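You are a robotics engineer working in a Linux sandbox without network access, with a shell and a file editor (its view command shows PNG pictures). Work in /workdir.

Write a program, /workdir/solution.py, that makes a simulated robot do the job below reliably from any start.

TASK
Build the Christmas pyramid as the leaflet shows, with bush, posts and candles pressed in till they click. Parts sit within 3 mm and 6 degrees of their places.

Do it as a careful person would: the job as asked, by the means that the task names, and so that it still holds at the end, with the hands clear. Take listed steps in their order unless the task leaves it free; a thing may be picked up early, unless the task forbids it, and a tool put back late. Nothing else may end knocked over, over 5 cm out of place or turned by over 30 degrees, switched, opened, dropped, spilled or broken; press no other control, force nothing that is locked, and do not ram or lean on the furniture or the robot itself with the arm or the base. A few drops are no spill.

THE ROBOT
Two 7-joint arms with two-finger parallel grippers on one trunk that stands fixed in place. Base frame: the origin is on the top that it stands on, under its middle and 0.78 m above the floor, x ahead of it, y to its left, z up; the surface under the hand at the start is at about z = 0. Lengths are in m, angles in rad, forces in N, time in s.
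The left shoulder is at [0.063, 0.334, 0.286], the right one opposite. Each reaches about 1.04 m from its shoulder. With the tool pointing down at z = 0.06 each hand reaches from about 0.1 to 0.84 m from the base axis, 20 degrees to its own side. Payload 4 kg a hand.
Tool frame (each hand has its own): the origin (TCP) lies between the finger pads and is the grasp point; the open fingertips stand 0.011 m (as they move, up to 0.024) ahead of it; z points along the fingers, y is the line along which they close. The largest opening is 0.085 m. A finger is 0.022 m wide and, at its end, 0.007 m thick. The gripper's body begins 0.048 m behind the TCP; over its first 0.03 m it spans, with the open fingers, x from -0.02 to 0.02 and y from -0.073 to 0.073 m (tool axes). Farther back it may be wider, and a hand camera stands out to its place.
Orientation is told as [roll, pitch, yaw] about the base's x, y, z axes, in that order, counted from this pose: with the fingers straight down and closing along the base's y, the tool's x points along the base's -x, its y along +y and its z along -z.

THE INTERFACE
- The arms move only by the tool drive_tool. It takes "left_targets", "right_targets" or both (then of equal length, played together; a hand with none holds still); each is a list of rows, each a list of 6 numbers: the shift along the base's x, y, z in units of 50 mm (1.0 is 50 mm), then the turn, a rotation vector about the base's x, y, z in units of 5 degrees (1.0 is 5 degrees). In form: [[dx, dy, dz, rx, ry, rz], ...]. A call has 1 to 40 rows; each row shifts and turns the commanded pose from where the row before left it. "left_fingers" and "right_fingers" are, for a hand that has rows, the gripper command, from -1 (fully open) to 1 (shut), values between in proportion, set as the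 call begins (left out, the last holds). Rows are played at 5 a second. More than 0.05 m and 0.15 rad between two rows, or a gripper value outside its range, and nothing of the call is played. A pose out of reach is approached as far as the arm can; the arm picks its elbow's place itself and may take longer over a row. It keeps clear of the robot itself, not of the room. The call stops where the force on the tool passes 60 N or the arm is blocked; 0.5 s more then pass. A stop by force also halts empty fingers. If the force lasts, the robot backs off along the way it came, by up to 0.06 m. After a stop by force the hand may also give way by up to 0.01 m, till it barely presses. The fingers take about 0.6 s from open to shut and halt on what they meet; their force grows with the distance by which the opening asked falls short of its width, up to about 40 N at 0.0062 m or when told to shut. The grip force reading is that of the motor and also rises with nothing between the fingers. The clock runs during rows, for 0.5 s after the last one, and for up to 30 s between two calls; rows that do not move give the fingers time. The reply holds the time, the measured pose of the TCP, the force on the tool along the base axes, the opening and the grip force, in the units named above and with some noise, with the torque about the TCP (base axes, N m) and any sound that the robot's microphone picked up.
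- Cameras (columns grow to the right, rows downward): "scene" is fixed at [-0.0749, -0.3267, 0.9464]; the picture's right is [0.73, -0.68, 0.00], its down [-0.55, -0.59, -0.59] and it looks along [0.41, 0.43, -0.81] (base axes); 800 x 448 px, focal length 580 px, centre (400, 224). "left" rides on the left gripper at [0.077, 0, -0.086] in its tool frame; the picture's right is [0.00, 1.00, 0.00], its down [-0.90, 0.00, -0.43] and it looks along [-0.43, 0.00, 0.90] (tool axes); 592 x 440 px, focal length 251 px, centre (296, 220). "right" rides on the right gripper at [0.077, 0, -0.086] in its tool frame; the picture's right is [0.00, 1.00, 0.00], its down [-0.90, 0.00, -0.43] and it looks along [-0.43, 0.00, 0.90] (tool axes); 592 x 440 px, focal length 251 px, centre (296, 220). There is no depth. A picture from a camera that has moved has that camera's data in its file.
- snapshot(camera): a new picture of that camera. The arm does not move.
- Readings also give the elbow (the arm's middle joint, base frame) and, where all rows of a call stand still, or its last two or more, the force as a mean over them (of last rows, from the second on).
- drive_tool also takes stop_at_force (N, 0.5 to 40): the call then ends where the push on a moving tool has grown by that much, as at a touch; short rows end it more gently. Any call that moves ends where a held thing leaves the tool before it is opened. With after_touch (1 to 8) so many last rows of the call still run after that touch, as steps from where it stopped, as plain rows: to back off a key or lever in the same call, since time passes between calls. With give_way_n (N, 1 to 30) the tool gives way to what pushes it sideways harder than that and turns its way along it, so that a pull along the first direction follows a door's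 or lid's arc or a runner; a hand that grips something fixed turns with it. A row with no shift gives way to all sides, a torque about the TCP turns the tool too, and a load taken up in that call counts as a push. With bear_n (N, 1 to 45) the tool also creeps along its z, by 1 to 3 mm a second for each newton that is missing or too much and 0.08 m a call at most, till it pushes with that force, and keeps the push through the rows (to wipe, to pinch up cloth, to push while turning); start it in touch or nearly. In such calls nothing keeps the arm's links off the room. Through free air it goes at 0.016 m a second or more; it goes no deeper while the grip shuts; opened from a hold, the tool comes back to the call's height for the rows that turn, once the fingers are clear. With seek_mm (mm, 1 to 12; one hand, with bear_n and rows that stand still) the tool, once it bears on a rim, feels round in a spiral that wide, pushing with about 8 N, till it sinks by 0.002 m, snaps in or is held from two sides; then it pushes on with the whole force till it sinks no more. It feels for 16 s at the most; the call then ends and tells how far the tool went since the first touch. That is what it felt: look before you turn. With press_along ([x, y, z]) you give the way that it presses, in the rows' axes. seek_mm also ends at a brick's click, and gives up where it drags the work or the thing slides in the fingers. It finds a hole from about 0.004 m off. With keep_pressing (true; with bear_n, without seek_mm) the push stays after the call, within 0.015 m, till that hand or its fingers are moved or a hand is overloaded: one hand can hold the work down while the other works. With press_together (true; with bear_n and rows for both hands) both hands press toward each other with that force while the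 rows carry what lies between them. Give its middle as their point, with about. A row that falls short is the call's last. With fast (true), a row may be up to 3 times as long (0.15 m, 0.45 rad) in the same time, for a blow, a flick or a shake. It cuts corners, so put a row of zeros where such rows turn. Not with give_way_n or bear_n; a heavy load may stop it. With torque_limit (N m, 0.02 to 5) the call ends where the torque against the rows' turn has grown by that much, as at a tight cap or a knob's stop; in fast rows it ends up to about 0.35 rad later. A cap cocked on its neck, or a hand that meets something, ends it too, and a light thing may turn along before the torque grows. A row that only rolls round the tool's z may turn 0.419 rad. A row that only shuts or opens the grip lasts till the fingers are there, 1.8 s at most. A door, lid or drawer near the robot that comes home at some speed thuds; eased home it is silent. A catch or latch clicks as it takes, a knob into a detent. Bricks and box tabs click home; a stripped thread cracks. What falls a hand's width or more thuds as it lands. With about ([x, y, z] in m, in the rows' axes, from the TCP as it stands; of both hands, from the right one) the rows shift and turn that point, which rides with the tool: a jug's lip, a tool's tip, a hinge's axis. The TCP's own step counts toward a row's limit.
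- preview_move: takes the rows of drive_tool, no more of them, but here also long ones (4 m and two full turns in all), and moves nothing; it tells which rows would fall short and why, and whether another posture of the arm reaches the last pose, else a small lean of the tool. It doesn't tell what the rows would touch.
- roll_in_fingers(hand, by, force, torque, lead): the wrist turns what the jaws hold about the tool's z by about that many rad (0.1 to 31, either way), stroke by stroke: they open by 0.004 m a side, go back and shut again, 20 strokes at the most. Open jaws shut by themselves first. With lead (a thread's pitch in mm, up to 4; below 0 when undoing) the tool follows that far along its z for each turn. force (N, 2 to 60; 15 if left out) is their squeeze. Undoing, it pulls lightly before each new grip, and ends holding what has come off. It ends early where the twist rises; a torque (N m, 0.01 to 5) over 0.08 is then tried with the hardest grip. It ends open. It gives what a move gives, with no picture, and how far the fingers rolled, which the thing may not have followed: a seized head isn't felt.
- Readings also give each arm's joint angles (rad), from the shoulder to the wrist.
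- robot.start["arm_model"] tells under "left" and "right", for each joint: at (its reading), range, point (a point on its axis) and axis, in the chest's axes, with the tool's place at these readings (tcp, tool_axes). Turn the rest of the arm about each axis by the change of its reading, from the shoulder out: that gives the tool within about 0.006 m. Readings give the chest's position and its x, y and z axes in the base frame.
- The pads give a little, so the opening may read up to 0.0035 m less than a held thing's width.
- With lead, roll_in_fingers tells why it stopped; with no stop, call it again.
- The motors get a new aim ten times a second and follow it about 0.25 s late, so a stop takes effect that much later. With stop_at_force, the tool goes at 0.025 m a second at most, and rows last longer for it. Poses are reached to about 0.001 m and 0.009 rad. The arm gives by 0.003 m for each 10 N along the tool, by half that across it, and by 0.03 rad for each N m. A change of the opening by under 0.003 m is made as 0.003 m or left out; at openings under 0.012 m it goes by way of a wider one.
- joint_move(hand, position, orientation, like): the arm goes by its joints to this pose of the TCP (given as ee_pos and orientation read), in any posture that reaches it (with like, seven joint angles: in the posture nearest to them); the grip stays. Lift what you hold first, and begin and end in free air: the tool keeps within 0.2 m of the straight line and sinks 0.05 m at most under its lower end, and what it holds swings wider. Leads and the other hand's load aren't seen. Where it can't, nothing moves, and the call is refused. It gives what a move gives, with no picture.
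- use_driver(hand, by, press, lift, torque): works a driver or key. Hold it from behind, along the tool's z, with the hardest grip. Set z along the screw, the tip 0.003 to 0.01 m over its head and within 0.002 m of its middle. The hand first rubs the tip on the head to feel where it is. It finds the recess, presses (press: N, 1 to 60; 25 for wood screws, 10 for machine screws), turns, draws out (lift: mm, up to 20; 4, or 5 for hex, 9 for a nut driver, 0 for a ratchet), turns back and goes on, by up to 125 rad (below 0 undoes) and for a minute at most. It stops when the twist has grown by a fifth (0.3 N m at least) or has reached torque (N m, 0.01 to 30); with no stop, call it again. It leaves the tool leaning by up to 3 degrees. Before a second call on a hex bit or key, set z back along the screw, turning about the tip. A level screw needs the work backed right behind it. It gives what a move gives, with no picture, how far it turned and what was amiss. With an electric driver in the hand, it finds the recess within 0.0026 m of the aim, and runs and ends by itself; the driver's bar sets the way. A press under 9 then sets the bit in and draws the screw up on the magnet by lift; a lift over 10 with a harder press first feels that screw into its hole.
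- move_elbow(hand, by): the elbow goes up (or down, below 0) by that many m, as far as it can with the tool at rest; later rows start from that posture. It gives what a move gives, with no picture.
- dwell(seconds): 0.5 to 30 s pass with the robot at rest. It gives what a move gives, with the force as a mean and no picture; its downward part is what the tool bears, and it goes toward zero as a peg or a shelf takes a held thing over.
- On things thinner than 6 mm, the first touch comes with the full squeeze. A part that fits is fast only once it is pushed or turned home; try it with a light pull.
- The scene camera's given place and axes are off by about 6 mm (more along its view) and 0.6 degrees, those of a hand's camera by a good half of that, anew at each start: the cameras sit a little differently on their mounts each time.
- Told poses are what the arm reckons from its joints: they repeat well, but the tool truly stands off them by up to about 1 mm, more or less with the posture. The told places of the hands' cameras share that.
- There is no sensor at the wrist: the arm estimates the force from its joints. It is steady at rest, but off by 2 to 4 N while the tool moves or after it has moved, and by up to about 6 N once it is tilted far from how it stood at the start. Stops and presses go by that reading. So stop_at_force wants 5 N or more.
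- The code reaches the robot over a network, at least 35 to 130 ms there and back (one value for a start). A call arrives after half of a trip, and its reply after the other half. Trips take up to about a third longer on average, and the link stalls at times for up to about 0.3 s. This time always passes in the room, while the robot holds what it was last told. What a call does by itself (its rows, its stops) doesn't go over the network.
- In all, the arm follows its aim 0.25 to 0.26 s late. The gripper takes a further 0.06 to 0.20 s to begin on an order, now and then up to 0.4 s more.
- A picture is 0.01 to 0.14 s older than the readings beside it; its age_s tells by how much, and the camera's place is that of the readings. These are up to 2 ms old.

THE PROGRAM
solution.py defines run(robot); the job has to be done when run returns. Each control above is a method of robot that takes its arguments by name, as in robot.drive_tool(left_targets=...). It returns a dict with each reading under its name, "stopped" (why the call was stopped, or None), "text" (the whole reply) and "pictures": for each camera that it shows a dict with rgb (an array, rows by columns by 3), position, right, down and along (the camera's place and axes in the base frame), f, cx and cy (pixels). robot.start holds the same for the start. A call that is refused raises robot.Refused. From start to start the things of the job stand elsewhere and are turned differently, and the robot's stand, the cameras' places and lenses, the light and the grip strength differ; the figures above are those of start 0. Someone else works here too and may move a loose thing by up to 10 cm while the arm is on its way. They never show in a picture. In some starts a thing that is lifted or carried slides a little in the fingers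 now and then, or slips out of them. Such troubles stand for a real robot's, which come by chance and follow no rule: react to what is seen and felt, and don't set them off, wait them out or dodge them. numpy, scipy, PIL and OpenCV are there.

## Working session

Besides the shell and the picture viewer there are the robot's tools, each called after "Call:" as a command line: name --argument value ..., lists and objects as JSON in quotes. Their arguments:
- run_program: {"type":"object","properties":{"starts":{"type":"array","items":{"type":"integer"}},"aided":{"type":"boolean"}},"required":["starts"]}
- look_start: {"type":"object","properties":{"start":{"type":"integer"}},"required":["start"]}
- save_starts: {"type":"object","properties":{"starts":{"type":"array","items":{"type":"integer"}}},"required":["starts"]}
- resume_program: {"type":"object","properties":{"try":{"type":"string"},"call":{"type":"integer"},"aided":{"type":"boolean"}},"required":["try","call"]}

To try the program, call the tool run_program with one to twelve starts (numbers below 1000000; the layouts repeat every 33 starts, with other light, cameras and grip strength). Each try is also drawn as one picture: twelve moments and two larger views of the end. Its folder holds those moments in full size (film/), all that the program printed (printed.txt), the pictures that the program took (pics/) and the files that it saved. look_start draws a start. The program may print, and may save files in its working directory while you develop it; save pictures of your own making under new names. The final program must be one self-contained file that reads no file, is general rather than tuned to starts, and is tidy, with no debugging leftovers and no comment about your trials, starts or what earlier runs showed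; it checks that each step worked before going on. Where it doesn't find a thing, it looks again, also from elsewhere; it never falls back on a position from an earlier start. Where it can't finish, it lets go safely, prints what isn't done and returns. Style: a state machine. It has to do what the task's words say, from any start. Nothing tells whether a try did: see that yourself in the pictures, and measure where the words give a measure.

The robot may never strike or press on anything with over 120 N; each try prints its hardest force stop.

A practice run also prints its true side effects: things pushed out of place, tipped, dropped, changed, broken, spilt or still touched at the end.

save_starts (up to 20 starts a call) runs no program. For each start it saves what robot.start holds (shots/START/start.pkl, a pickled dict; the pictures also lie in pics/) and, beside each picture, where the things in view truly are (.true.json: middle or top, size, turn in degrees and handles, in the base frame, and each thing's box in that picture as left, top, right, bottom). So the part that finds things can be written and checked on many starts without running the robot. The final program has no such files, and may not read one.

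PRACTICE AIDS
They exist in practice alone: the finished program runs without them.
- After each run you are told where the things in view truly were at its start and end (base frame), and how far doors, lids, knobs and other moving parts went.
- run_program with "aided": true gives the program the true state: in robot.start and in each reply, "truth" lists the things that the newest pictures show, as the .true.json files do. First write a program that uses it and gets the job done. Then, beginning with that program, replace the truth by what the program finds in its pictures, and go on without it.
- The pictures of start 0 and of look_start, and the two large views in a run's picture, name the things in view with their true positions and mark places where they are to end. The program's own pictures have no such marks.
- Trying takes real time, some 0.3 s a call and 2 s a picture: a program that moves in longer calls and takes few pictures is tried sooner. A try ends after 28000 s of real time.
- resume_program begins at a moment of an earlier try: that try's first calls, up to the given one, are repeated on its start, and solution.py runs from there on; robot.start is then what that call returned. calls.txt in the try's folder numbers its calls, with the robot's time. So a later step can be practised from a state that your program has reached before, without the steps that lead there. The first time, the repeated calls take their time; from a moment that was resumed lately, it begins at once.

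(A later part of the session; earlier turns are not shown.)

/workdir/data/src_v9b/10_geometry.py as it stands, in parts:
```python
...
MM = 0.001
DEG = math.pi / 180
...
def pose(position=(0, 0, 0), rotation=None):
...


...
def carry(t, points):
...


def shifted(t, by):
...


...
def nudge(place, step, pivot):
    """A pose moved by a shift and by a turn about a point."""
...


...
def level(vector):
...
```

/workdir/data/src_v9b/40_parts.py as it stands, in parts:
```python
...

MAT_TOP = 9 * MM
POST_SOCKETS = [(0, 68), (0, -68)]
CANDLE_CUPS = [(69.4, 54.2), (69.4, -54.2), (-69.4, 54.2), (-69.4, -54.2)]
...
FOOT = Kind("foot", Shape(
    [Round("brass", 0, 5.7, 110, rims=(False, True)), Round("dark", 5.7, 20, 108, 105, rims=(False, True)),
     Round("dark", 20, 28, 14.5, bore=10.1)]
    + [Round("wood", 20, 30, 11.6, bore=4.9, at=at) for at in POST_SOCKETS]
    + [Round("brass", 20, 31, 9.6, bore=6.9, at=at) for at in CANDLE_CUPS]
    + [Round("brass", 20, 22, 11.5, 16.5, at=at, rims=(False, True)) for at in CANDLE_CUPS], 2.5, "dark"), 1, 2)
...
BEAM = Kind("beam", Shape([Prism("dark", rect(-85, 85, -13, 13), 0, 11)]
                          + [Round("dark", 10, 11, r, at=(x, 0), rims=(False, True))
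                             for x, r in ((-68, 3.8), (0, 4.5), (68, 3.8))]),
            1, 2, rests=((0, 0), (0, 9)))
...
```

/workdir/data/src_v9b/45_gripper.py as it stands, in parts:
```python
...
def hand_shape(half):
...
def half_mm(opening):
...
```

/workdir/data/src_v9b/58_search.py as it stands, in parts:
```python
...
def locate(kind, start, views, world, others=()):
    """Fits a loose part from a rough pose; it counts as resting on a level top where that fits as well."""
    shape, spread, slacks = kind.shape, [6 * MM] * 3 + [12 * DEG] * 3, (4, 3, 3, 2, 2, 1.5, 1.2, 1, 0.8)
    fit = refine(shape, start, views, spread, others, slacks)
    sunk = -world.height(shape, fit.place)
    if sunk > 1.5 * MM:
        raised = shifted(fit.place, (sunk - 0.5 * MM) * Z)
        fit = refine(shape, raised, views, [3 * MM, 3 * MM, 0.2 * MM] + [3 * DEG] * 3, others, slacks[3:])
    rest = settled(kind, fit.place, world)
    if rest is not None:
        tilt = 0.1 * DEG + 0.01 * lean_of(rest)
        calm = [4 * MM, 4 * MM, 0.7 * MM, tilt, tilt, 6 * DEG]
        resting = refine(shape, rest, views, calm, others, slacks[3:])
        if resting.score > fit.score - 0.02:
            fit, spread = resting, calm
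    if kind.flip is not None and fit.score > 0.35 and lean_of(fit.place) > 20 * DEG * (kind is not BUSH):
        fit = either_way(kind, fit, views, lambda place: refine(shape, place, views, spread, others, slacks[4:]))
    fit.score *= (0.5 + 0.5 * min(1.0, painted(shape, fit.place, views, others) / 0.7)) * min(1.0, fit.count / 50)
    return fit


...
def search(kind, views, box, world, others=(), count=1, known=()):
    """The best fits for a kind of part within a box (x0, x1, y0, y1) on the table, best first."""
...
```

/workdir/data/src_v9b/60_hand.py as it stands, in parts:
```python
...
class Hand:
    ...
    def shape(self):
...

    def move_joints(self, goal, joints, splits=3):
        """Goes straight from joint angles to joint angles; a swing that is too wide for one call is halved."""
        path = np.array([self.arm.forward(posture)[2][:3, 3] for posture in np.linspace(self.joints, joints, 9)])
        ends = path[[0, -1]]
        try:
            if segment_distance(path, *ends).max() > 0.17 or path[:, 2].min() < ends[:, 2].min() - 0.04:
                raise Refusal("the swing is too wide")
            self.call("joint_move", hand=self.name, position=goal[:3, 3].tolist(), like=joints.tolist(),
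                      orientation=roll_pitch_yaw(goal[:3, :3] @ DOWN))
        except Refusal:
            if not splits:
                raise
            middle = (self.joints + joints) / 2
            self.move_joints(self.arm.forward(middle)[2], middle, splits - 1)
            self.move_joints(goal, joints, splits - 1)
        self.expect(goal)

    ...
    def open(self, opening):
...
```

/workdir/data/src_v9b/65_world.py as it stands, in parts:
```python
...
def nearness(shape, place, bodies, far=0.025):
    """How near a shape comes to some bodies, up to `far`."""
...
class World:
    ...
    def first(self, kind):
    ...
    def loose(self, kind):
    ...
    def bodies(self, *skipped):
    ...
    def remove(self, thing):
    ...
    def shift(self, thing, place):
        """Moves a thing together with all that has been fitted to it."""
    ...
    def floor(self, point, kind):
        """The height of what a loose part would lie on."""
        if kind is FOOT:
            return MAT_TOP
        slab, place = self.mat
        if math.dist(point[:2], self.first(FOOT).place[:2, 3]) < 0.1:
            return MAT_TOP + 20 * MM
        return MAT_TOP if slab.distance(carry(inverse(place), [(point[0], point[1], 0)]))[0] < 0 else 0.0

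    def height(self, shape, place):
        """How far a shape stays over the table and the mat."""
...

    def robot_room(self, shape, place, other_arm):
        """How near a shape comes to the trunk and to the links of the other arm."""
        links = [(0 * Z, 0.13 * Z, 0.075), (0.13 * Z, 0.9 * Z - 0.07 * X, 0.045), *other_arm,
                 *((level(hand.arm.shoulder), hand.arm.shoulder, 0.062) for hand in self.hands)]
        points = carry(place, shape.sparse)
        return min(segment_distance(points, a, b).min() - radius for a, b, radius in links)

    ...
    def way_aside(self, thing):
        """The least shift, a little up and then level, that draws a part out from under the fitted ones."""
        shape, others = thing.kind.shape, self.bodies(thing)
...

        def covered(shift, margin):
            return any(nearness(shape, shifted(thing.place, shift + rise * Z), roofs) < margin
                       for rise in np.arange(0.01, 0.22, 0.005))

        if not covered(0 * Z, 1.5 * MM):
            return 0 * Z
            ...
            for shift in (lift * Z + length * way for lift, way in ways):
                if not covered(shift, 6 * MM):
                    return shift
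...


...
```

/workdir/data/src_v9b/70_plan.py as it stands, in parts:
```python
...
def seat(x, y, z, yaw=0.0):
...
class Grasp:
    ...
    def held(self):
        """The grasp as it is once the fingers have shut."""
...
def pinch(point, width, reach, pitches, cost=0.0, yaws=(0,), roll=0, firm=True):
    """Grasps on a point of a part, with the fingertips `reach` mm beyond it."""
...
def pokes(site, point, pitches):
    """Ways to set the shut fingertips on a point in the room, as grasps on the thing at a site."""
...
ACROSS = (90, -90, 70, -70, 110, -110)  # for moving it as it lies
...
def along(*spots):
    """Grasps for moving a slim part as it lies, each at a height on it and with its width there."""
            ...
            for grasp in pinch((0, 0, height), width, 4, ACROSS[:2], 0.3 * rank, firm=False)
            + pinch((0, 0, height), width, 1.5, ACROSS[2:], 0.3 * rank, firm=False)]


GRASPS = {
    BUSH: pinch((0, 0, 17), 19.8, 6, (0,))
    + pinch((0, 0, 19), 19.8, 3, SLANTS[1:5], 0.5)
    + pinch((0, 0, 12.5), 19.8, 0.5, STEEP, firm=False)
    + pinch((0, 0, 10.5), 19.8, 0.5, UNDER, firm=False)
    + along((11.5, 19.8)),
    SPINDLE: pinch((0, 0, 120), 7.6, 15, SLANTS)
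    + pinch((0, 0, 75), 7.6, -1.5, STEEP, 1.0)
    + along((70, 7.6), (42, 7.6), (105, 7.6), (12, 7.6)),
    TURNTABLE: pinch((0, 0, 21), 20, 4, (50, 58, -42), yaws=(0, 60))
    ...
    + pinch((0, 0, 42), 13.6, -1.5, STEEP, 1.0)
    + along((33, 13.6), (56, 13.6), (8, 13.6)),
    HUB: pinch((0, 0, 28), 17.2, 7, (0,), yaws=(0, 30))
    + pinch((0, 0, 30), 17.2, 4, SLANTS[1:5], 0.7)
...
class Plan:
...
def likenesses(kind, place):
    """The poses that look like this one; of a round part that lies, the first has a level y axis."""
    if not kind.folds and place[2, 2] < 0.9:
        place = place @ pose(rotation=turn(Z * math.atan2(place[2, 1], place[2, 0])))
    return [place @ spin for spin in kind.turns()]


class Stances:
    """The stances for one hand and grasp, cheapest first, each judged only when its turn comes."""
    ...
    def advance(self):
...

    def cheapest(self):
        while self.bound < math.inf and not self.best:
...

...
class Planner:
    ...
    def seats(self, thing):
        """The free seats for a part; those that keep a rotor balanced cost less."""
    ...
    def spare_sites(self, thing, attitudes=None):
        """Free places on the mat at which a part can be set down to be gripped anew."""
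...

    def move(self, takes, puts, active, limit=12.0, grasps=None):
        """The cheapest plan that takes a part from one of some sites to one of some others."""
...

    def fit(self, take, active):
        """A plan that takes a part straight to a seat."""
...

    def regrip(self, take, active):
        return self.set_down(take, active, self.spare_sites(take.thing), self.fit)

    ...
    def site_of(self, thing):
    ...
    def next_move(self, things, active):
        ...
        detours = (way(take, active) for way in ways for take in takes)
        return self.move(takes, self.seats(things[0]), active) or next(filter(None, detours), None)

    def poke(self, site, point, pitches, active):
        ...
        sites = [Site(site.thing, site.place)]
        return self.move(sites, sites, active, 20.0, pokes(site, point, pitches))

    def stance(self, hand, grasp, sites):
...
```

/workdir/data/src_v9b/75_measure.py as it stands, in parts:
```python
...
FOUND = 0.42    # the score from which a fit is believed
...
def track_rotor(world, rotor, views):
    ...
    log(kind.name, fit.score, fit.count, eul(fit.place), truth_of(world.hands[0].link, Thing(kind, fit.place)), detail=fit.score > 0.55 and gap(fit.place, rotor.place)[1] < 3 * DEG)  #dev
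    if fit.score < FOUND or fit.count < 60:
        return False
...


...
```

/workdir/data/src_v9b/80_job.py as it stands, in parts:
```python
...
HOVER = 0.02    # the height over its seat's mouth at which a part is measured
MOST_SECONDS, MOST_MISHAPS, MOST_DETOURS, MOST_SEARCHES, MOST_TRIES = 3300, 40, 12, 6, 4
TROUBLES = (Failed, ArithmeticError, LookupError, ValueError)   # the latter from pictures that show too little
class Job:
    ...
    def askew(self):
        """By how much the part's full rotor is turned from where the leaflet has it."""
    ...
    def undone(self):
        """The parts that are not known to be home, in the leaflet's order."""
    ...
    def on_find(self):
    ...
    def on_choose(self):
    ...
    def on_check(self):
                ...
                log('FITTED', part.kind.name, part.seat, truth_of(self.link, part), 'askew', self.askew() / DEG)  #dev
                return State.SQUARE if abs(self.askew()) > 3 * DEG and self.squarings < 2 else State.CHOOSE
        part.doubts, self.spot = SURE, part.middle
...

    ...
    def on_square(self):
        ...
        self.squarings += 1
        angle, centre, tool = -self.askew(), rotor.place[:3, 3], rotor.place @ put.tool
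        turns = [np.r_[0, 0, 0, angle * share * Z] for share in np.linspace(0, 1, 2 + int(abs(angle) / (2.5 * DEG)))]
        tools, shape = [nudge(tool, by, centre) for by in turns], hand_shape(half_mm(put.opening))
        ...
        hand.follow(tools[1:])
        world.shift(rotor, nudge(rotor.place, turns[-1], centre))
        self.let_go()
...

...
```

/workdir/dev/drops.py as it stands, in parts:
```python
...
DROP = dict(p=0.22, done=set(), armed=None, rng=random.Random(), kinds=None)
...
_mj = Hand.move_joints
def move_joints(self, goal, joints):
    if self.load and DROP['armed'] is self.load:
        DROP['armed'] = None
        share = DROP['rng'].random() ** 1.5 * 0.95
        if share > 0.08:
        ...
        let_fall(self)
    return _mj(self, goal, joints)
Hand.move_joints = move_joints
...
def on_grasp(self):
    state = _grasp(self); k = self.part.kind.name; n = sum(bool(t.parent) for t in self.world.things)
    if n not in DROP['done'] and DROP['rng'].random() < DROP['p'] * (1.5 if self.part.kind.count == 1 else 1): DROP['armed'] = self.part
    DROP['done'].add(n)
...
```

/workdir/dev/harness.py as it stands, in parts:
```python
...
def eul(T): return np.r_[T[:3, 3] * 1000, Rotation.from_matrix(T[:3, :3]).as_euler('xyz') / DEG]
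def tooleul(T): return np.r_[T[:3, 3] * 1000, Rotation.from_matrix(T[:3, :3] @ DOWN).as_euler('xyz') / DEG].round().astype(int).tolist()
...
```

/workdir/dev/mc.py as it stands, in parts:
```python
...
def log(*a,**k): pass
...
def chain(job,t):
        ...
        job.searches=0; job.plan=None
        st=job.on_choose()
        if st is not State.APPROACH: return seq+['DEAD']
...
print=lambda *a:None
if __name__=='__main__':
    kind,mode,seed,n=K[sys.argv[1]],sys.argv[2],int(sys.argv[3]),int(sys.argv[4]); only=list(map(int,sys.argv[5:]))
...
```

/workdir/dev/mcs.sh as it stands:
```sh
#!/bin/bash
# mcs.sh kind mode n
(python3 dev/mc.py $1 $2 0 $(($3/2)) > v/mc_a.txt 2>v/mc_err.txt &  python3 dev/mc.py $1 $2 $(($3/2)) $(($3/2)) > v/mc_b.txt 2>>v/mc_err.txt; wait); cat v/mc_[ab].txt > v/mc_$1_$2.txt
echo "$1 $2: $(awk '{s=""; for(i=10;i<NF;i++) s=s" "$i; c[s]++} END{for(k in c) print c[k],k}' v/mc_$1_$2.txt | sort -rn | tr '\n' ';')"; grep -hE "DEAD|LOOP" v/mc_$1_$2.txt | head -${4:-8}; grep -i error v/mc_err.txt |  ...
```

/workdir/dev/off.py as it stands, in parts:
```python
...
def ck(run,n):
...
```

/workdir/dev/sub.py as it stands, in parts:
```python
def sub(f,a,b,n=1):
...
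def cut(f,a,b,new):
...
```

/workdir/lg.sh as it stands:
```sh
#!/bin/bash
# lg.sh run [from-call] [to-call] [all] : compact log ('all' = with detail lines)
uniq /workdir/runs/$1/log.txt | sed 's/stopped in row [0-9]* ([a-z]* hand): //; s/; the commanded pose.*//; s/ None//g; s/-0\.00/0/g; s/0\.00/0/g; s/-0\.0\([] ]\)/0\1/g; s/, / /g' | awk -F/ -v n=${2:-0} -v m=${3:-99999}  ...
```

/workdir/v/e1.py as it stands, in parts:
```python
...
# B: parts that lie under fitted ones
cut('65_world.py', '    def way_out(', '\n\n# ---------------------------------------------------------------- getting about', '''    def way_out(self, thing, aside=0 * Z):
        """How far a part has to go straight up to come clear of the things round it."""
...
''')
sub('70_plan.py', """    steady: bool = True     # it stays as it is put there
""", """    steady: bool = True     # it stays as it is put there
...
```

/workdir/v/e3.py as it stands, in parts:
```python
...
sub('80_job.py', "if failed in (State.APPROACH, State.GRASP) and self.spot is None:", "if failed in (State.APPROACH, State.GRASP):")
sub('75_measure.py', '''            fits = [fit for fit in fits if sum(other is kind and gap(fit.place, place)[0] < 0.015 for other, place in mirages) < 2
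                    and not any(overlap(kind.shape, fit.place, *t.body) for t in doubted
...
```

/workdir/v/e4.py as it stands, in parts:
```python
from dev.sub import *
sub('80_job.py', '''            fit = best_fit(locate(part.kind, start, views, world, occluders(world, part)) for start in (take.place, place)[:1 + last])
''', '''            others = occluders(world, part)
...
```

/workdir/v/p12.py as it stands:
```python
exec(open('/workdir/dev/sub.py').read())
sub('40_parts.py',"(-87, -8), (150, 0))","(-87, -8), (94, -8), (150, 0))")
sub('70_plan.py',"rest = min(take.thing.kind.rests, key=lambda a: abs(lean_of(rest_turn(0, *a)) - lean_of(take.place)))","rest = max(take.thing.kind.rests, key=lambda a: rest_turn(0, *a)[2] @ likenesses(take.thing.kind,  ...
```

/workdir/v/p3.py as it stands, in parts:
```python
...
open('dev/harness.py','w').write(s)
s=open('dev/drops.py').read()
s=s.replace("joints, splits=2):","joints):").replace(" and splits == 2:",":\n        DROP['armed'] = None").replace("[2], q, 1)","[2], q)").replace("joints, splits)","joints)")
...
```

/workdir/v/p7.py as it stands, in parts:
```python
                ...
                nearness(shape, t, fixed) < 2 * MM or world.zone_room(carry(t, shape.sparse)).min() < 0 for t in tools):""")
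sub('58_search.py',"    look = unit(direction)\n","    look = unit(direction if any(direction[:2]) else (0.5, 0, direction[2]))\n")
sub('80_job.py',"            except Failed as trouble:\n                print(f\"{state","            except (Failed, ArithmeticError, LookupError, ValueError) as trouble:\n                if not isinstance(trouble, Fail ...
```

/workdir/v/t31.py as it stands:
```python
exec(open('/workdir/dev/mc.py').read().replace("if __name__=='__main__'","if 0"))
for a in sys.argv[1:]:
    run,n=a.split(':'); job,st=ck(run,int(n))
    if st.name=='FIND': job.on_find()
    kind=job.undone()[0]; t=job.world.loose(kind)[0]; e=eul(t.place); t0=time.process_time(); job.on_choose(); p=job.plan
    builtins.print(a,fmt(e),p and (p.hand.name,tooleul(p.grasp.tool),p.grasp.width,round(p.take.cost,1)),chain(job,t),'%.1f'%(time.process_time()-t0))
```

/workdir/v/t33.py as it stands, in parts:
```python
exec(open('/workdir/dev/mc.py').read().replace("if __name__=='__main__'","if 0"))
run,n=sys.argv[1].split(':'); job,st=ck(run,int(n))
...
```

```bash
cd /workdir && python3 - <<'E'
exec(open('dev/sub.py').read())
sub('70_plan.py','''

GRASPS = {''','''

def endwise(length, *offsets):
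    """Grasps on the two ends of a short part that lies, with the fingers set off to the side by so many mm."""
    return [grasp for offset, reach in itertools.product(offsets, (3, -3))
            for grasp in pinch((offset, 0, length / 2), length, reach, (0,), 1.5, roll=90, firm=False)]


GRASPS = {''')
sub('70_plan.py','''    + along((11.5, 19.8)),''','''    + along((11.5, 19.8), (3, 19.8), (20, 19.8))
    + endwise(23, 0, 8, -8),''')
sub('70_plan.py','''along((70, 7.6), (42, 7.6), (105, 7.6), (12, 7.6)),''','''along((70, 7.6), (42, 7.6), (105, 7.6), (12, 7.6), (143, 7.6)),''')
sub('70_plan.py','''    + along((33, 13.6), (56, 13.6), (8, 13.6)),''','''    + along((33, 13.6), (56, 13.6), (8, 13.6))
    + endwise(70, 0, 8, -8),''')
sub('58_search.py','''    sunk = -world.height(shape, fit.place)
''','''    sunk = world.sunk(shape, fit.place)
''')
sub('65_world.py','''    def robot_room(self''','''    def sunk(self, shape, place):
        """How deep a loose part would stand in the table, the mat or the foot."""
        foot, points = self.first(FOOT), carry(place, shape.sparse)
        if foot and math.dist(carry(place, shape.middle)[:2], foot.place[:2, 3]) < 0.1:
            over = points[np.linalg.norm(level(points - foot.middle), axis=1) < 0.1]
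            return max(-self.height(shape, place), FOOT_TOP - over[:, 2].min(initial=1.0))
        return -self.height(shape, place)

    def robot_room(self''')
sub('65_world.py','''            return MAT_TOP + 20 * MM''','''            return FOOT_TOP''')
sub('40_parts.py','''MAT_TOP = 9 * MM
''','''MAT_TOP, FOOT_TOP = 9 * MM, 29 * MM
''')
E
./build.sh dev; timeout 500 python3 v/t31.py 034_start223:72 034_start218:125 2>&1 | tail -4 | cut -c1-250;  timeout 200 python3 v/t26.py 034_start218:125  2>&1 | tail -1 | cut -c1-400
```

```text
2790 solution.py
034_start223:72 [390.7 -55.5 38.3 76.6 88.3 -98.2] None ['DEAD'] 300.5
034_start218:125 [49.5 -28.9 17.0 100.5 63.3 174.0] None ['DEAD'] 13.0
{('left', 'table'): 212, ('left', 'ik'): 44, ('left', 'robot'): 96, ('right', 'table'): 212, ('right', 'robot'): 128, ('right', 'ik'): 12} []
```

```bash
cd /workdir && cat > v/t42.py <<'E'
exec(open('/workdir/dev/mc.py').read().replace("if __name__=='__main__'","if 0"))
run,n=sys.argv[1].split(':'); job,st=ck(run,int(n))
if st.name=='FIND': job.on_find()
import pickle
w,P=job.world,job.planner; t=w.loose(job.undone()[0])[0]; site=P.site_of(t)
builtins.print(eul(t.place),eul(w.first(FOOT).place),site.rise,site.aside)
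h=job.hands[0]
for g in GRASPS[t.kind]:
    best=None
    for place in likenesses(t.kind,t.place):
        tool=place@g.tool
        if tool[2,2]>-.35: continue
        sh=hand_shape(half_mm(g.width+.006))
        r=(nearness(sh,tool,w.bodies(t)),w.height(sh,tool),w.robot_room(sh,tool,[]),min(x.arm.best(tool)[1] for x in job.hands),tool[2,2])
        if r[3]<8 and (best is None or min(r[:3])>min(best[:3])): best=r
    if best: builtins.print(tooleul(g.tool),g.width,np.round(np.array(best)*[1000,1000,1000,1,1],1))
E
timeout 300 python3 v/t42.py 034_start223:72 | tail -32; timeout 300 python3 v/t42.py 034_start218:125 | tail -32
```

```text
[19, 0, 26, 0, 55, 0] 0.0198 [-0.4 18.  81.5  0.2 -0.8]
[-19, 0, 26, 0, -55, 0] 0.0198 [-0.4 18.  81.5  0.2 -0.8]
[21, 0, 24, 0, 62, 0] 0.0198 [  0.7  19.1 118.3   0.1  -0.9]
[-21, 0, 24, 0, -62, 0] 0.0198 [  0.7  19.1 118.3   0.1  -0.9]
[19, 0, -3, 180, 55, 180] 0.0198 [  2.7  22.9 291.9   0.   -0.8]
[-19, 0, -3, 180, -55, 180] 0.0198 [  2.7  22.9 296.2   0.   -0.8]
[17, 0, -6, 180, 45, 180] 0.0198 [  1.4  21.5 297.4   0.2  -0.7]
[-17, 0, -6, 180, -45, 180] 0.0198 [  1.4  21.5 297.4   0.1  -0.7]
[20, 0, 12, 0, 90, 0] 0.0198 [  0.7  20.5 199.    0.   -1. ]
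[-20, 0, 12, 0, -90, 0] 0.0198 [  0.7  20.5 243.3   0.   -1. ]
[21, 0, 19, 0, 70, 0] 0.0198 [  0.6  19.5 163.2   0.1  -0.9]
[-21, 0, 19, 0, -70, 0] 0.0198 [  0.6  19.5 165.8   0.1  -0.9]
[21, 0, 4, 180, 70, 180] 0.0198 [  2.7  24.5 256.5   0.   -0.9]
[-21, 0, 4, 180, -70, 180] 0.0198 [  2.7  24.5 284.4   0.   -0.9]
[20, 0, 3, 0, 90, 0] 0.0198 [  4.   25.6 214.2   0.   -1. ]
[-20, 0, 3, 0, -90, 0] 0.0198 [  4.   25.6 256.3   0.   -1. ]
[21, 0, 11, 0, 70, 0] 0.0198 [  3.8  24.6 176.5   0.1  -0.9]
[-21, 0, 11, 0, -70, 0] 0.0198 [  3.8  24.6 190.2   0.1  -0.9]
[21, 0, -5, 180, 70, 180] 0.0198 [  4.1  24.4 264.7   0.   -0.9]
[-21, 0, -5, 180, -70, 180] 0.0198 [  4.1  24.4 292.7   0.   -0.9]
[20, 0, 20, 0, 90, 0] 0.0198 [  0.9  20.6 190.6   0.   -1. ]
[-20, 0, 20, 0, -90, 0] 0.0198 [  0.9  20.6 234.9   0.   -1. ]
[21, 0, 28, 0, 70, 0] 0.0198 [  0.7  24.7 160.2   0.1  -0.9]
[-21, 0, 28, 0, -70, 0] 0.0198 [  0.7  24.7 174.3   0.1  -0.9]
[21, 0, 12, 180, 70, 180] 0.0198 [  0.9  19.4 241.7   0.   -0.9]
[-21, 0, 12, 180, -70, 180] 0.0198 [  0.9  19.4 271.1   0.   -0.9]
[0, -21, 12, 90, 0, 0] 0.023 [  1.3  21.4 232.6   0.1  -0.9]
[0, -27, 12, 90, 0, 0] 0.023 [  6.8  29.6 235.4   0.   -1. ]
[8, -21, 12, 90, 0, 0] 0.023 [  3.9  25.9 244.9   0.   -1. ]
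[8, -27, 12, 90, 0, 0] 0.023 [  6.4  27.6 234.2   0.   -1. ]
[-8, -21, 12, 90, 0, 0] 0.023 [  4.   25.3 180.8   0.3  -0.5]
[-8, -27, 12, 90, 0, 0] 0.023 [  8.2  30.6 233.1   0.1  -0.9]
[23, 0, 87, 0, 62, 0] 0.0076 [25.  -2.8 -2.8  0.  -0.6]
[-23, 0, 87, 0, -62, 0] 0.0076 [25.  -2.8 -2.8  0.  -0.6]
[20, 0, 70, 0, 90, 0] 0.0076 [ 17.6  -9.2 -11.6   0.   -0.5]
[-20, 0, 70, 0, -90, 0] 0.0076 [ 17.7  -9.2 -11.6   0.   -0.5]
[21, 0, 78, 0, 70, 0] 0.0076 [ 4.  -9.5 -7.3  0.  -0.4]
[-21, 0, 78, 0, -70, 0] 0.0076 [25.  -9.5 -7.3  0.  -0.4]
[21, 0, 62, 180, 70, 180] 0.0076 [ 25.   -9.  -11.5   0.   -0.5]
[-21, 0, 62, 180, -70, 180] 0.0076 [ 25.   -9.  -11.5   0.   -0.5]
[20, 0, 42, 0, 90, 0] 0.0076 [ 16.   -9.  -27.1   0.   -0.5]
[-20, 0, 42, 0, -90, 0] 0.0076 [ 16.   -9.  -27.1   0.   -0.5]
[21, 0, 50, 0, 70, 0] 0.0076 [  8.6  -9.8 -21.8   0.   -0.4]
[-21, 0, 50, 0, -70, 0] 0.0076 [ 25.   -9.8 -21.8   0.   -0.4]
[21, 0, 34, 180, 70, 180] 0.0076 [ 25.   -3.4 -27.7   0.   -0.5]
[-21, 0, 34, 180, -70, 180] 0.0076 [ 25.   -3.4 -27.7   0.   -0.5]
[20, 0, 105, 0, 90, 0] 0.0076 [25.   0.  -2.5  0.  -1. ]
[-20, 0, 105, 0, -90, 0] 0.0076 [25.  -3.1 10.   0.  -0.9]
[21, 0, 113, 0, 70, 0] 0.0076 [25.   2.6 10.3  0.  -0.9]
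[-21, 0, 113, 0, -70, 0] 0.0076 [25.  -1.   8.1  0.3 -0.9]
[21, 0, 97, 180, 70, 180] 0.0076 [25.  -4.6 10.1  0.  -0.7]
[-21, 0, 97, 180, -70, 180] 0.0076 [25.  -4.6 10.1  0.  -0.7]
[20, 0, 12, 0, 90, 0] 0.0076 [ 24.4  -4.4 -30.2   0.   -0.5]
[-20, 0, 12, 0, -90, 0] 0.0076 [ 24.4  -4.4 -30.2   0.   -0.5]
[21, 0, 20, 0, 70, 0] 0.0076 [ 15.9  -6.8 -30.6   0.   -0.4]
[-21, 0, 20, 0, -70, 0] 0.0076 [ 25.   -6.8 -30.6   0.   -0.4]
[21, 0, 4, 180, 70, 180] 0.0076 [ 25.    1.8 -29.7   0.   -0.5]
[-21, 0, 4, 180, -70, 180] 0.0076 [ 25.    1.8 -29.7   0.   -0.5]
[20, 0, 143, 0, 90, 0] 0.0076 [25.   0.5 10.4  0.  -1. ]
[-20, 0, 143, 0, -90, 0] 0.0076 [25.  -3.1 -0.2  0.1 -1. ]
[21, 0, 151, 0, 70, 0] 0.0076 [25.  -4.1 35.   0.  -0.9]
[-21, 0, 151, 0, -70, 0] 0.0076 [25.  -4.1 34.8  0.4 -0.9]
[21, 0, 135, 180, 70, 180] 0.0076 [25.  -2.5 -3.4  0.  -0.9]
[-21, 0, 135, 180, -70, 180] 0.0076 [25.  -5.5 -5.8  0.  -0.8]<sys>:0: UserWarning: Gimbal lock detected. Setting third angle to zero since it is not possible to uniquely determine all angles.
<sys>:0: UserWarning: Gimbal lock detected. Setting third angle to zero since it is not possible to uniquely determine all angles.
```

```bash
cd /workdir && timeout 550 python3 v/t33.py 034_start223:72 2>&1 | tail -32 | cut -c1-200
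```

```text
<sys>:0: UserWarning: Gimbal lock detected. Setting third angle to zero since it is not possible to uniquely determine all angles.
45 spare sites
left [19, 0, -3, 180, 55, 180] 0.0198 4.2 take 2.3 seat None spare 2.9
right [19, 0, -3, 180, 55, 180] 0.0198 4.2 take 2.4 seat None spare 2.7
left [-19, 0, -3, 180, -55, 180] 0.0198 4.2 take 2.2 seat None spare 2.9
right [-19, 0, -3, 180, -55, 180] 0.0198 4.2 take 2.2 seat None spare 2.5
left [21, 0, 4, 180, 70, 180] 0.0198 3.7 take 2.2 seat None spare 2.7
right [21, 0, 4, 180, 70, 180] 0.0198 3.7 take 2.2 seat None spare 2.8
left [-21, 0, 4, 180, -70, 180] 0.0198 3.7 take 2.1 seat None spare 2.7
right [-21, 0, 4, 180, -70, 180] 0.0198 3.7 take 2.1 seat None spare 2.6
left [20, 0, 3, 0, 90, 0] 0.0198 3.3 take 1.5 seat None spare 2.7
right [20, 0, 3, 0, 90, 0] 0.0198 3.3 take 1.5 seat None spare 2.6
left [-20, 0, 3, 0, -90, 0] 0.0198 3.3 take 1.5 seat None spare 2.7
right [-20, 0, 3, 0, -90, 0] 0.0198 3.3 take 1.5 seat None spare 2.7
left [21, 0, 11, 0, 70, 0] 0.0198 2.6 take 1.7 seat None spare 2.8
right [21, 0, 11, 0, 70, 0] 0.0198 2.6 take 2.1 seat None spare 2.7
left [-21, 0, 11, 0, -70, 0] 0.0198 2.6 take 1.8 seat None spare 3.0
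right [-21, 0, 11, 0, -70, 0] 0.0198 2.6 take 2.2 seat None spare 3.0
left [21, 0, -5, 180, 70, 180] 0.0198 4.0 take 1.7 seat None spare 2.7
right [21, 0, -5, 180, 70, 180] 0.0198 4.0 take 1.7 seat None spare 2.8
left [-21, 0, -5, 180, -70, 180] 0.0198 4.0 take 1.6 seat None spare 2.7
right [-21, 0, -5, 180, -70, 180] 0.0198 4.0 take 1.6 seat None spare 2.6
left [0, -27, 12, 90, 0, 0] 0.023 1.5 take 1.0 seat None spare 2.7
right [0, -27, 12, 90, 0, 0] 0.023 1.5 take 1.0 seat None spare 2.7
left [8, -21, 12, 90, 0, 0] 0.023 1.5 take 1.6 seat None spare 2.7
right [8, -21, 12, 90, 0, 0] 0.023 1.5 take 1.8 seat None spare 2.7
left [8, -27, 12, 90, 0, 0] 0.023 1.5 take 1.1 seat None spare 2.7
right [8, -27, 12, 90, 0, 0] 0.023 1.5 take 1.1 seat None spare 2.7
left [-8, -21, 12, 90, 0, 0] 0.023 1.5 take 2.7 seat None spare 2.7
right [-8, -21, 12, 90, 0, 0] 0.023 1.5 take 2.3 seat None spare 2.7
left [-8, -27, 12, 90, 0, 0] 0.023 1.5 take 0.9 seat None spare 2.7
right [-8, -27, 12, 90, 0, 0] 0.023 1.5 take 0.9 seat None spare 2.7
```

```bash
cd /workdir && python3 - <<'E'
exec(open('dev/sub.py').read())
sub('70_plan.py','''of a round part that lies, the first has a level y axis.''','''of a round part that lies, the first has its x axis downward.''')
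sub('70_plan.py','''math.atan2(place[2, 1], place[2, 0])''','''math.atan2(-place[2, 1], -place[2, 0])''')
sub('70_plan.py','''            + pinch((0, 0, height), width, 1.5, ACROSS[2:], 0.3 * rank, firm=False)]''','''            + pinch((0, 0, height), width, 1.5, ACROSS, 0.3 * rank + 0.5, firm=False)]''')
E
./build.sh dev; timeout 550 python3 v/t31.py 034_start223:72 034_start218:125 2>&1 | tail -4 | cut -c1-250
```

```text
2790 solution.py
<sys>:0: UserWarning: Gimbal lock detected. Setting third angle to zero since it is not possible to uniquely determine all angles.
<string>:54: UserWarning: Gimbal lock detected. Setting third angle to zero since it is not possible to uniquely determine all angles.
034_start223:72 [390.7 -55.5 38.3 76.6 88.3 -98.2] ('right', [-8, -27, 12, 90, 0, 0], 0.023, np.float64(0.9)) ['move', 'move', 'fit'] 240.6
034_start218:125 [49.5 -28.9 17.0 100.5 63.3 174.0] ('right', [23, 0, 143, 0, 90, 0], 0.0076, np.float64(1.3)) ['move', 'fit'] 12.2
```

```bash
cd /workdir && python3 - <<'E'
exec(open('dev/sub.py').read())
cut('70_plan.py','''    def move(self, takes''','''    def regrip(''','''    def plans(self, takes, puts, active, limit, grasps=None):
        """For each of the sites to put a part at, the cheapest plan that brings it there; the cheapest of these first."""
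        to_seat, puts = any(site.seat is not None for site in puts), list(puts)
        grasps = grasps or [grasp for grasp in GRASPS[takes[0].thing.kind] if grasp.held.firm or not to_seat]
        ways = [(grasp.cost + 0.7 * (hand is not active) + self.jams * bool(grasp.turns_into), Stances(self, hand, grasp, takes),
                 Stances(self, hand, grasp.held if to_seat else grasp, puts)) for grasp in grasps for hand in self.world.hands]
        while puts:
            cost, take, put = min(((c + t.bound + p.bound, t, p) for c, t, p in ways), key=lambda way: way[0])
            if cost > limit:
                return
            if take.best and put.best:
                log('cost', cost, take.best.cost, put.best.cost, detail=True)  #dev
                yield Plan(take.hand, take.grasp, take.best, put.best)
                puts.remove(put.best.site)
                for _, _, stances in ways:
                    stances.prune()
            else:
                (take if not take.best and (put.best or take.bound <= put.bound) else put).advance()

    def fit(self, takes, active):
        """The cheapest plan that takes a part straight to a seat."""
        return next(self.plans(takes, self.seats(takes[0].thing), active, 12.0), None)

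    def set_down(self, take, active, spare, then=None):
        """A plan that sets a part down at one of some sites from which there is a way on."""
        plans = itertools.islice(self.plans([take], spare, active, 20.0), 10)
        return next((plan for plan in plans if not then or then(plan.put.site, plan.hand)), None)

''')
sub('70_plan.py','''self.spare_sites(take.thing), self.fit)''','''self.spare_sites(take.thing), lambda site, hand: self.fit([site], hand))''')
sub('70_plan.py','''self.move(takes, self.seats(things[0]), active) or''','''self.fit(takes, active) or''')
sub('70_plan.py','''return self.move(sites, sites, active, 20.0, pokes(site, point, pitches))''','''return next(self.plans(sites, sites, active, 20.0, pokes(site, point, pitches)), None)''')
sub('70_plan.py','''    def cheapest(self):''','''    def prune(self):
        """Drops the stances at sites that are no longer wanted."""
        if self.queue:
            self.queue = sorted(stance for stance in self.queue if stance.site in self.sites)

    def cheapest(self):''')
E
./build.sh dev; cat > v/t43.py <<'E'
exec(open('/workdir/dev/mc.py').read().replace("if __name__=='__main__'","if 0"))
import cProfile,pstats
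run,n=sys.argv[1].split(':'); job,st=ck(run,int(n))
if st.name=='FIND': job.on_find()
cProfile.run('job.on_choose()','/tmp/prof'); pstats.Stats('/tmp/prof').sort_stats('cumtime').print_stats(22)
E
timeout 550 python3 v/t43.py 034_start223:72 2>&1 | tail -28 | cut -c1-150
```

```text
2795 solution.py
   Ordered by: cumulative time
   List reduced from 299 to 22 due to restriction <22>

   ncalls  tottime  percall  cumtime  percall filename:lineno(function)
        1    0.000    0.000   27.075   27.075 {built-in method builtins.exec}
        1    0.000    0.000   27.075   27.075 <string>:1(<module>)
        1    0.000    0.000   27.075   27.075 solution.py:2417(on_choose)
        1    0.000    0.000   27.046   27.046 solution.py:1905(next_move)
     31/7    0.000    0.000   27.044    3.863 {built-in method builtins.next}
       27    0.014    0.001   26.822    0.993 solution.py:1824(plans)
     1582    0.007    0.000   26.527    0.017 solution.py:1708(advance)
        5    0.000    0.000   24.994    4.999 solution.py:1908(<genexpr>)
      4/3    0.000    0.000   24.837    8.279 solution.py:1847(set_down)
      6/4    0.008    0.001   24.837    6.209 solution.py:1850(<genexpr>)
103745/9731    0.078    0.000   17.824    0.002 {built-in method builtins.sorted}
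    16887    0.603    0.000   17.750    0.001 solution.py:1728(reachable)
        2    0.003    0.002   12.987    6.493 solution.py:1855(right)
137292/116111    0.091    0.000    8.995    0.000 {built-in method builtins.min}
     1213    0.041    0.000    8.720    0.007 solution.py:1756(ways_in)
        1    0.000    0.000    8.695    8.695 solution.py:1852(regrip)
    26020    0.077    0.000    7.100    0.000 solution.py:200(best)
    26020    2.197    0.000    6.945    0.000 solution.py:169(postures)
        1    0.001    0.001    6.621    6.621 solution.py:1874(swivel)
     1226    0.015    0.000    6.513    0.005 solution.py:1743(room)
     2792    0.024    0.000    6.261    0.002 solution.py:1270(clearance)
    79727    1.537    0.000    4.481    0.000 solution.py:347(distance)
```

```bash
cd /workdir && cat > v/t44.py <<'E'
exec(open('/workdir/dev/off.py').read())
import glob,re
job,_=ck('034_start212',50); w=job.world; out=[]
for f in sorted(glob.glob('/workdir/runs/0[23]*/log.txt')):
    for l in open(f):
        m=re.search(r'found beam \(.*?\) \(\((.*?)\)',l)
        if m:
            e=np.array(m.group(1).split(),float); T=pose(e[:3]*MM,Rotation.from_euler('xyz',e[3:]*DEG).as_matrix())
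            out.append((round(w.robot_room(BEAM.shape,T,[])*1000),f.split('/')[-2])); break
builtins.print(sorted(out)[:14])
E
python3 v/t44.py | tail -1
```

```text
[(-2, '025_start61'), (5, '034_start217'), (6, '029_start85'), (6, '032_start201'), (7, '023_start69'), (8, '022_start52'), (10, '023_start95'), (11, '022_start62'), (11, '032_start200'), (12, '029_start128'), (13, '023_start68'), (15, '022_start65'), (19, '032_start210'), (21, '025_start45')]
```

```bash
cd /workdir && python3 - <<'E'
exec(open('dev/sub.py').read())
sub('65_world.py','''out from under the fitted ones."""''','''out from under the fitted ones or the robot."""''')
sub('65_world.py','''        def covered(shift, margin):
            return any(nearness(shape, shifted(thing.place, shift + rise * Z), roofs) < margin
                       for rise in np.arange(0.01, 0.22, 0.005))

        if not covered(0 * Z, 1.5 * MM):''','''        def covered(shift, by_roofs, by_robot):
            places = (shifted(thing.place, shift + rise * Z) for rise in np.arange(0.01, 0.22, 0.005))
            return any(nearness(shape, place, roofs) < by_roofs or self.robot_room(shape, place, []) < by_robot for place in places)

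        if not covered(0 * Z, 1.5 * MM, -6 * MM):''')
sub('65_world.py','''if not covered(shift, 6 * MM):''','''if not covered(shift, 6 * MM, 15 * MM):''')
E
./build.sh dev; timeout 550 python3 v/t31.py 034_start218:125 2>&1 | tail -1 | cut -c1-250; time (for m in foot; do timeout 500 dev/mcs.sh bush $m 30 6; done)
```

```text
2795 solution.py
034_start218:125 [49.5 -28.9 17.0 100.5 63.3 174.0] ('right', [23, 0, 143, 0, 90, 0], 0.0076, np.float64(1.3)) ['move', 'fit'] 12.6
bush foot: 15  fit;9  move fit;5  move move fit;1  tip fit;
real	5m30.540s
user	10m48.140s
sys	0m0.773s
```

```bash
cd /workdir && ./lg.sh 034_start217 760 9999 all | grep -vE "sink|miss|register|cost|grasped|--|  in |onlooker" | tail -32 | cut -c1-150; grep -h "SQUARE\|askew" runs/03[24]_*/log.txt | grep -B1 -A1 SQUARE | cut -c1-80 | head -40
```

```text
267/475 FITTED spruce 1  askew -8.52
267/475 SQUARE 8.52
276/487 FITTED spruce 1  askew -3.94
276/487 SQUARE 3.94
285/498 FITTED spruce 1  askew 2.60
--
280/497 FITTED spruce 0  askew 4.42
280/497 SQUARE -4.42
289/509 FITTED spruce 0  askew 1.11
--
779/1289 FITTED vane 1  askew 4.14
779/1289 SQUARE -4.14
789/1301 FITTED vane 1  askew 0.22
--
774/1217 FITTED vane 1  askew 6.02
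774/1217 SQUARE -6.02
783/1228 FITTED vane 1  askew 0.00
--
777/1189 FITTED vane 2  askew -4.34
777/1189 SQUARE 4.34
786/1199 FITTED vane 2  askew -0.94
--
720/1130 FITTED vane 2  askew -5.73
720/1130 SQUARE 5.73
729/1140 FITTED vane 2  askew 0.00
--
278/450 FITTED spruce 1  askew 3.48
278/450 SQUARE -3.48
286/460 FITTED spruce 1  askew -0.26
--
717/1087 FITTED vane 1  askew -3.10
717/1087 SQUARE 3.10
726/1097 FITTED vane 1  askew -3.16
726/1097 SQUARE 3.16
735/1108 FITTED vane 1  askew -2.89
```

```bash
cd /workdir && ./lg.sh 034_start217 700 9999 all | grep -vE "sink|miss|register|cost|grasped|--|  in |onlooker" | tail -42 | cut -c1-130; ls runs/034_start217/o | tail -22 | tr '\n' ' '
```

```text
702/1111 foot 0.49 206.69 [357.6 -79.8 10.4 0.0 0.1 -0.5]
705/1114 foot 0.47 332.08 [357.7 -79.1 10.0 0.0 0.1 -0.4]
707/1116 hub 0.44 775.95 [358.3 -79.3 184.3 0.4 0.4 -61.8] 
707/1116 grip 0.68 441.15 [-1.8 0.1 -0.3 3.0 2.8 0.1] slid 0.68 [-1.9 0.2 -0.3 3.4 2.9 0.1] was  now 
720/1130 hub 0.45 608.35 [358.9 -78.8 184.3 0.5 -0.8 -66.1] 
720/1130 ~seat? vane 2 True 0.75 538.87 [-1.3 1.9 0.5 -0.2 0.6 3.3] 
720/1130 FITTED vane 2  askew -5.73
720/1130 SQUARE 5.73
729/1140 hub 0.42 569.54 [357.9 -79.1 184.1 -1.4 -1.1 -63.3] 
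729/1140 ~seat? vane 2 True 0.76 530.68 [-1.15 -0.21 0.45 0.82 0.97 -2.82] 
729/1140 FITTED vane 2  askew 0
744/1164 foot 0.51 1303.84 [357.8 -79.0 10.5 0.1 0.1 -0.3]
744/1164 seat? spindle 0 False 0.03 5.19 [0.06 0.11 0 -0.03 0.01 0] 
744/1164 ~turntable 0.58 341.82 [358.4 -79.1 58.7 0.5 -0.8 178.1] 
744/1164 ~seat? turntable 0 True 0.57 338.52 [-0.63 0.22 -0.13 0.02 -0.49 0.21] 
744/1164 ~seat? spruce 2 True 0.55 102.35 [1.6 -0.2 -0.3 -0.8 -3.3 0.0] 
744/1164 ~seat? spruce 1 True 0.57 162.15 [0.69 -0.33 -0.23 0.33 -1.77 -0.02] 
744/1164 seat? spruce 0 True 0.48 232.18 [-1.47 -0.65 -2.22 -2.82 1.90 -0.07] 
744/1164 ~seat? beam 0 True 0.55 740.70 [-0.05 -0.56 -2.32 0.82 0.10 0.10] 
744/1164 hub 0.44 2357.73 [358.9 -79.2 183.4 0.2 -0.8 -63.6] 
744/1164 seat? hub 0 True 0.44 2408.91 [0.8 0.1 -3.1 0.5 -0.7 -0.1] 
744/1164 ~seat? vane 0 True 0.67 1313.06 [-1.0 -0.4 0.1 -3.2 0.7 0.3] 
744/1164 ~seat? vane 4 True 0.68 1339.14 [-1.06 -0.55 0.68 -1.60 0.17 0.34] 
744/1164 ~seat? vane 2 True 0.70 1362.69 [-1.00 0.35 0.04 -0.11 0.72 0.56] 
744/1164 ~seat? vane 3 True 0.69 1291.80 [-0.77 -0.42 1.17 -1.58 0.39 0.56] 
744/1164 ~seat? vane 1 True 0.70 1345.74 [-1.23 -0.80 0.28 -2.00 1.27 0.67] 
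744/1164 ~seat? vane 5 True 0.70 1334.23 [-1.05 -0.64 0.54 -2.52 0.23 0.35] 
744/1164 found vane holder (0.60 0.55 0.33 0.31) 
0686_106_seat.jpg 0692_107_close.jpg 0694_108_close.jpg 0707_109_grip.jpg 0707_110_grip.jpg 0720_111_seat.jpg 0729_112_seat.jpg 0744_113_seat.jpg 0744_114_seat.jpg 0744_115_seat.jpg 0744_116_seat.jpg 0744_117_seat.jpg 0744_118_seat.jpg 0744_119_seat.jpg 0744_120_seat.jpg 0744_121_seat.jpg 0744_122_seat.jpg 0744_123_seat.jpg 0744_124_seat.jpg 0744_125_seat.jpg 0744_126_seat.jpg 0744_127_seat.jpg 
```

```bash
cd /workdir && python3 - <<'E'
exec(open('dev/sub.py').read())
sub('75_measure.py','''    if fit.score < FOUND or fit.count < 60:''','''    if fit.score < 0.35 or fit.count < 60:''')
sub('80_job.py','''        angle, centre, tool = -self.askew(), rotor.place[:3, 3], rotor.place @ put.tool
        turns = [np.r_[0, 0, 0, angle * share * Z] for''','''        angle, centre, tool = -self.askew() - math.copysign(PLAY, self.askew()), rotor.place[:3, 3], rotor.place @ put.tool
        turns = [np.r_[0, 0, 0, angle * share * Z] for''')
sub('80_job.py','''        world.shift(rotor, nudge(rotor.place, turns[-1], centre))''','''        world.shift(rotor, nudge(rotor.place, np.r_[0, 0, 0, -self.askew() * Z], centre))''')
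sub('80_job.py','''MOST_SECONDS, MOST''','''PLAY = 1 * DEG  # by which a rotor lags behind the part that it is turned by
MOST_SECONDS, MOST''')
sub('80_job.py','''self.squarings < 2''','''self.squarings < 3''')
s=open('dev/drops.py').read()
s=s.replace("def move_joints(self, goal, joints):","def move_joints(self, goal, joints, splits=3):").replace("return _mj(self, goal, joints)","return _mj(self, goal, joints, splits)")
s=s.replace("DROP['rng'].random() < DROP['p'] * (1.5 if self.part.kind.count == 1 else 1)","DROP['rng'].random() < DROP['p'][k]")
s=s.replace("p=0.22","p=dict(bush=.6, spindle=.6, turntable=.9, spruce=.05, post=.3, beam=.6, candle=.05, hub=.3, vane=.15)")
s=s.replace("DROP['rng'].random() ** 1.5 * 0.95","DROP['rng'].random() * 0.95")
open('dev/drops.py','w').write(s)
E
./build.sh dev 99 dev/drops.py
```

```text
2835 solution.py
```

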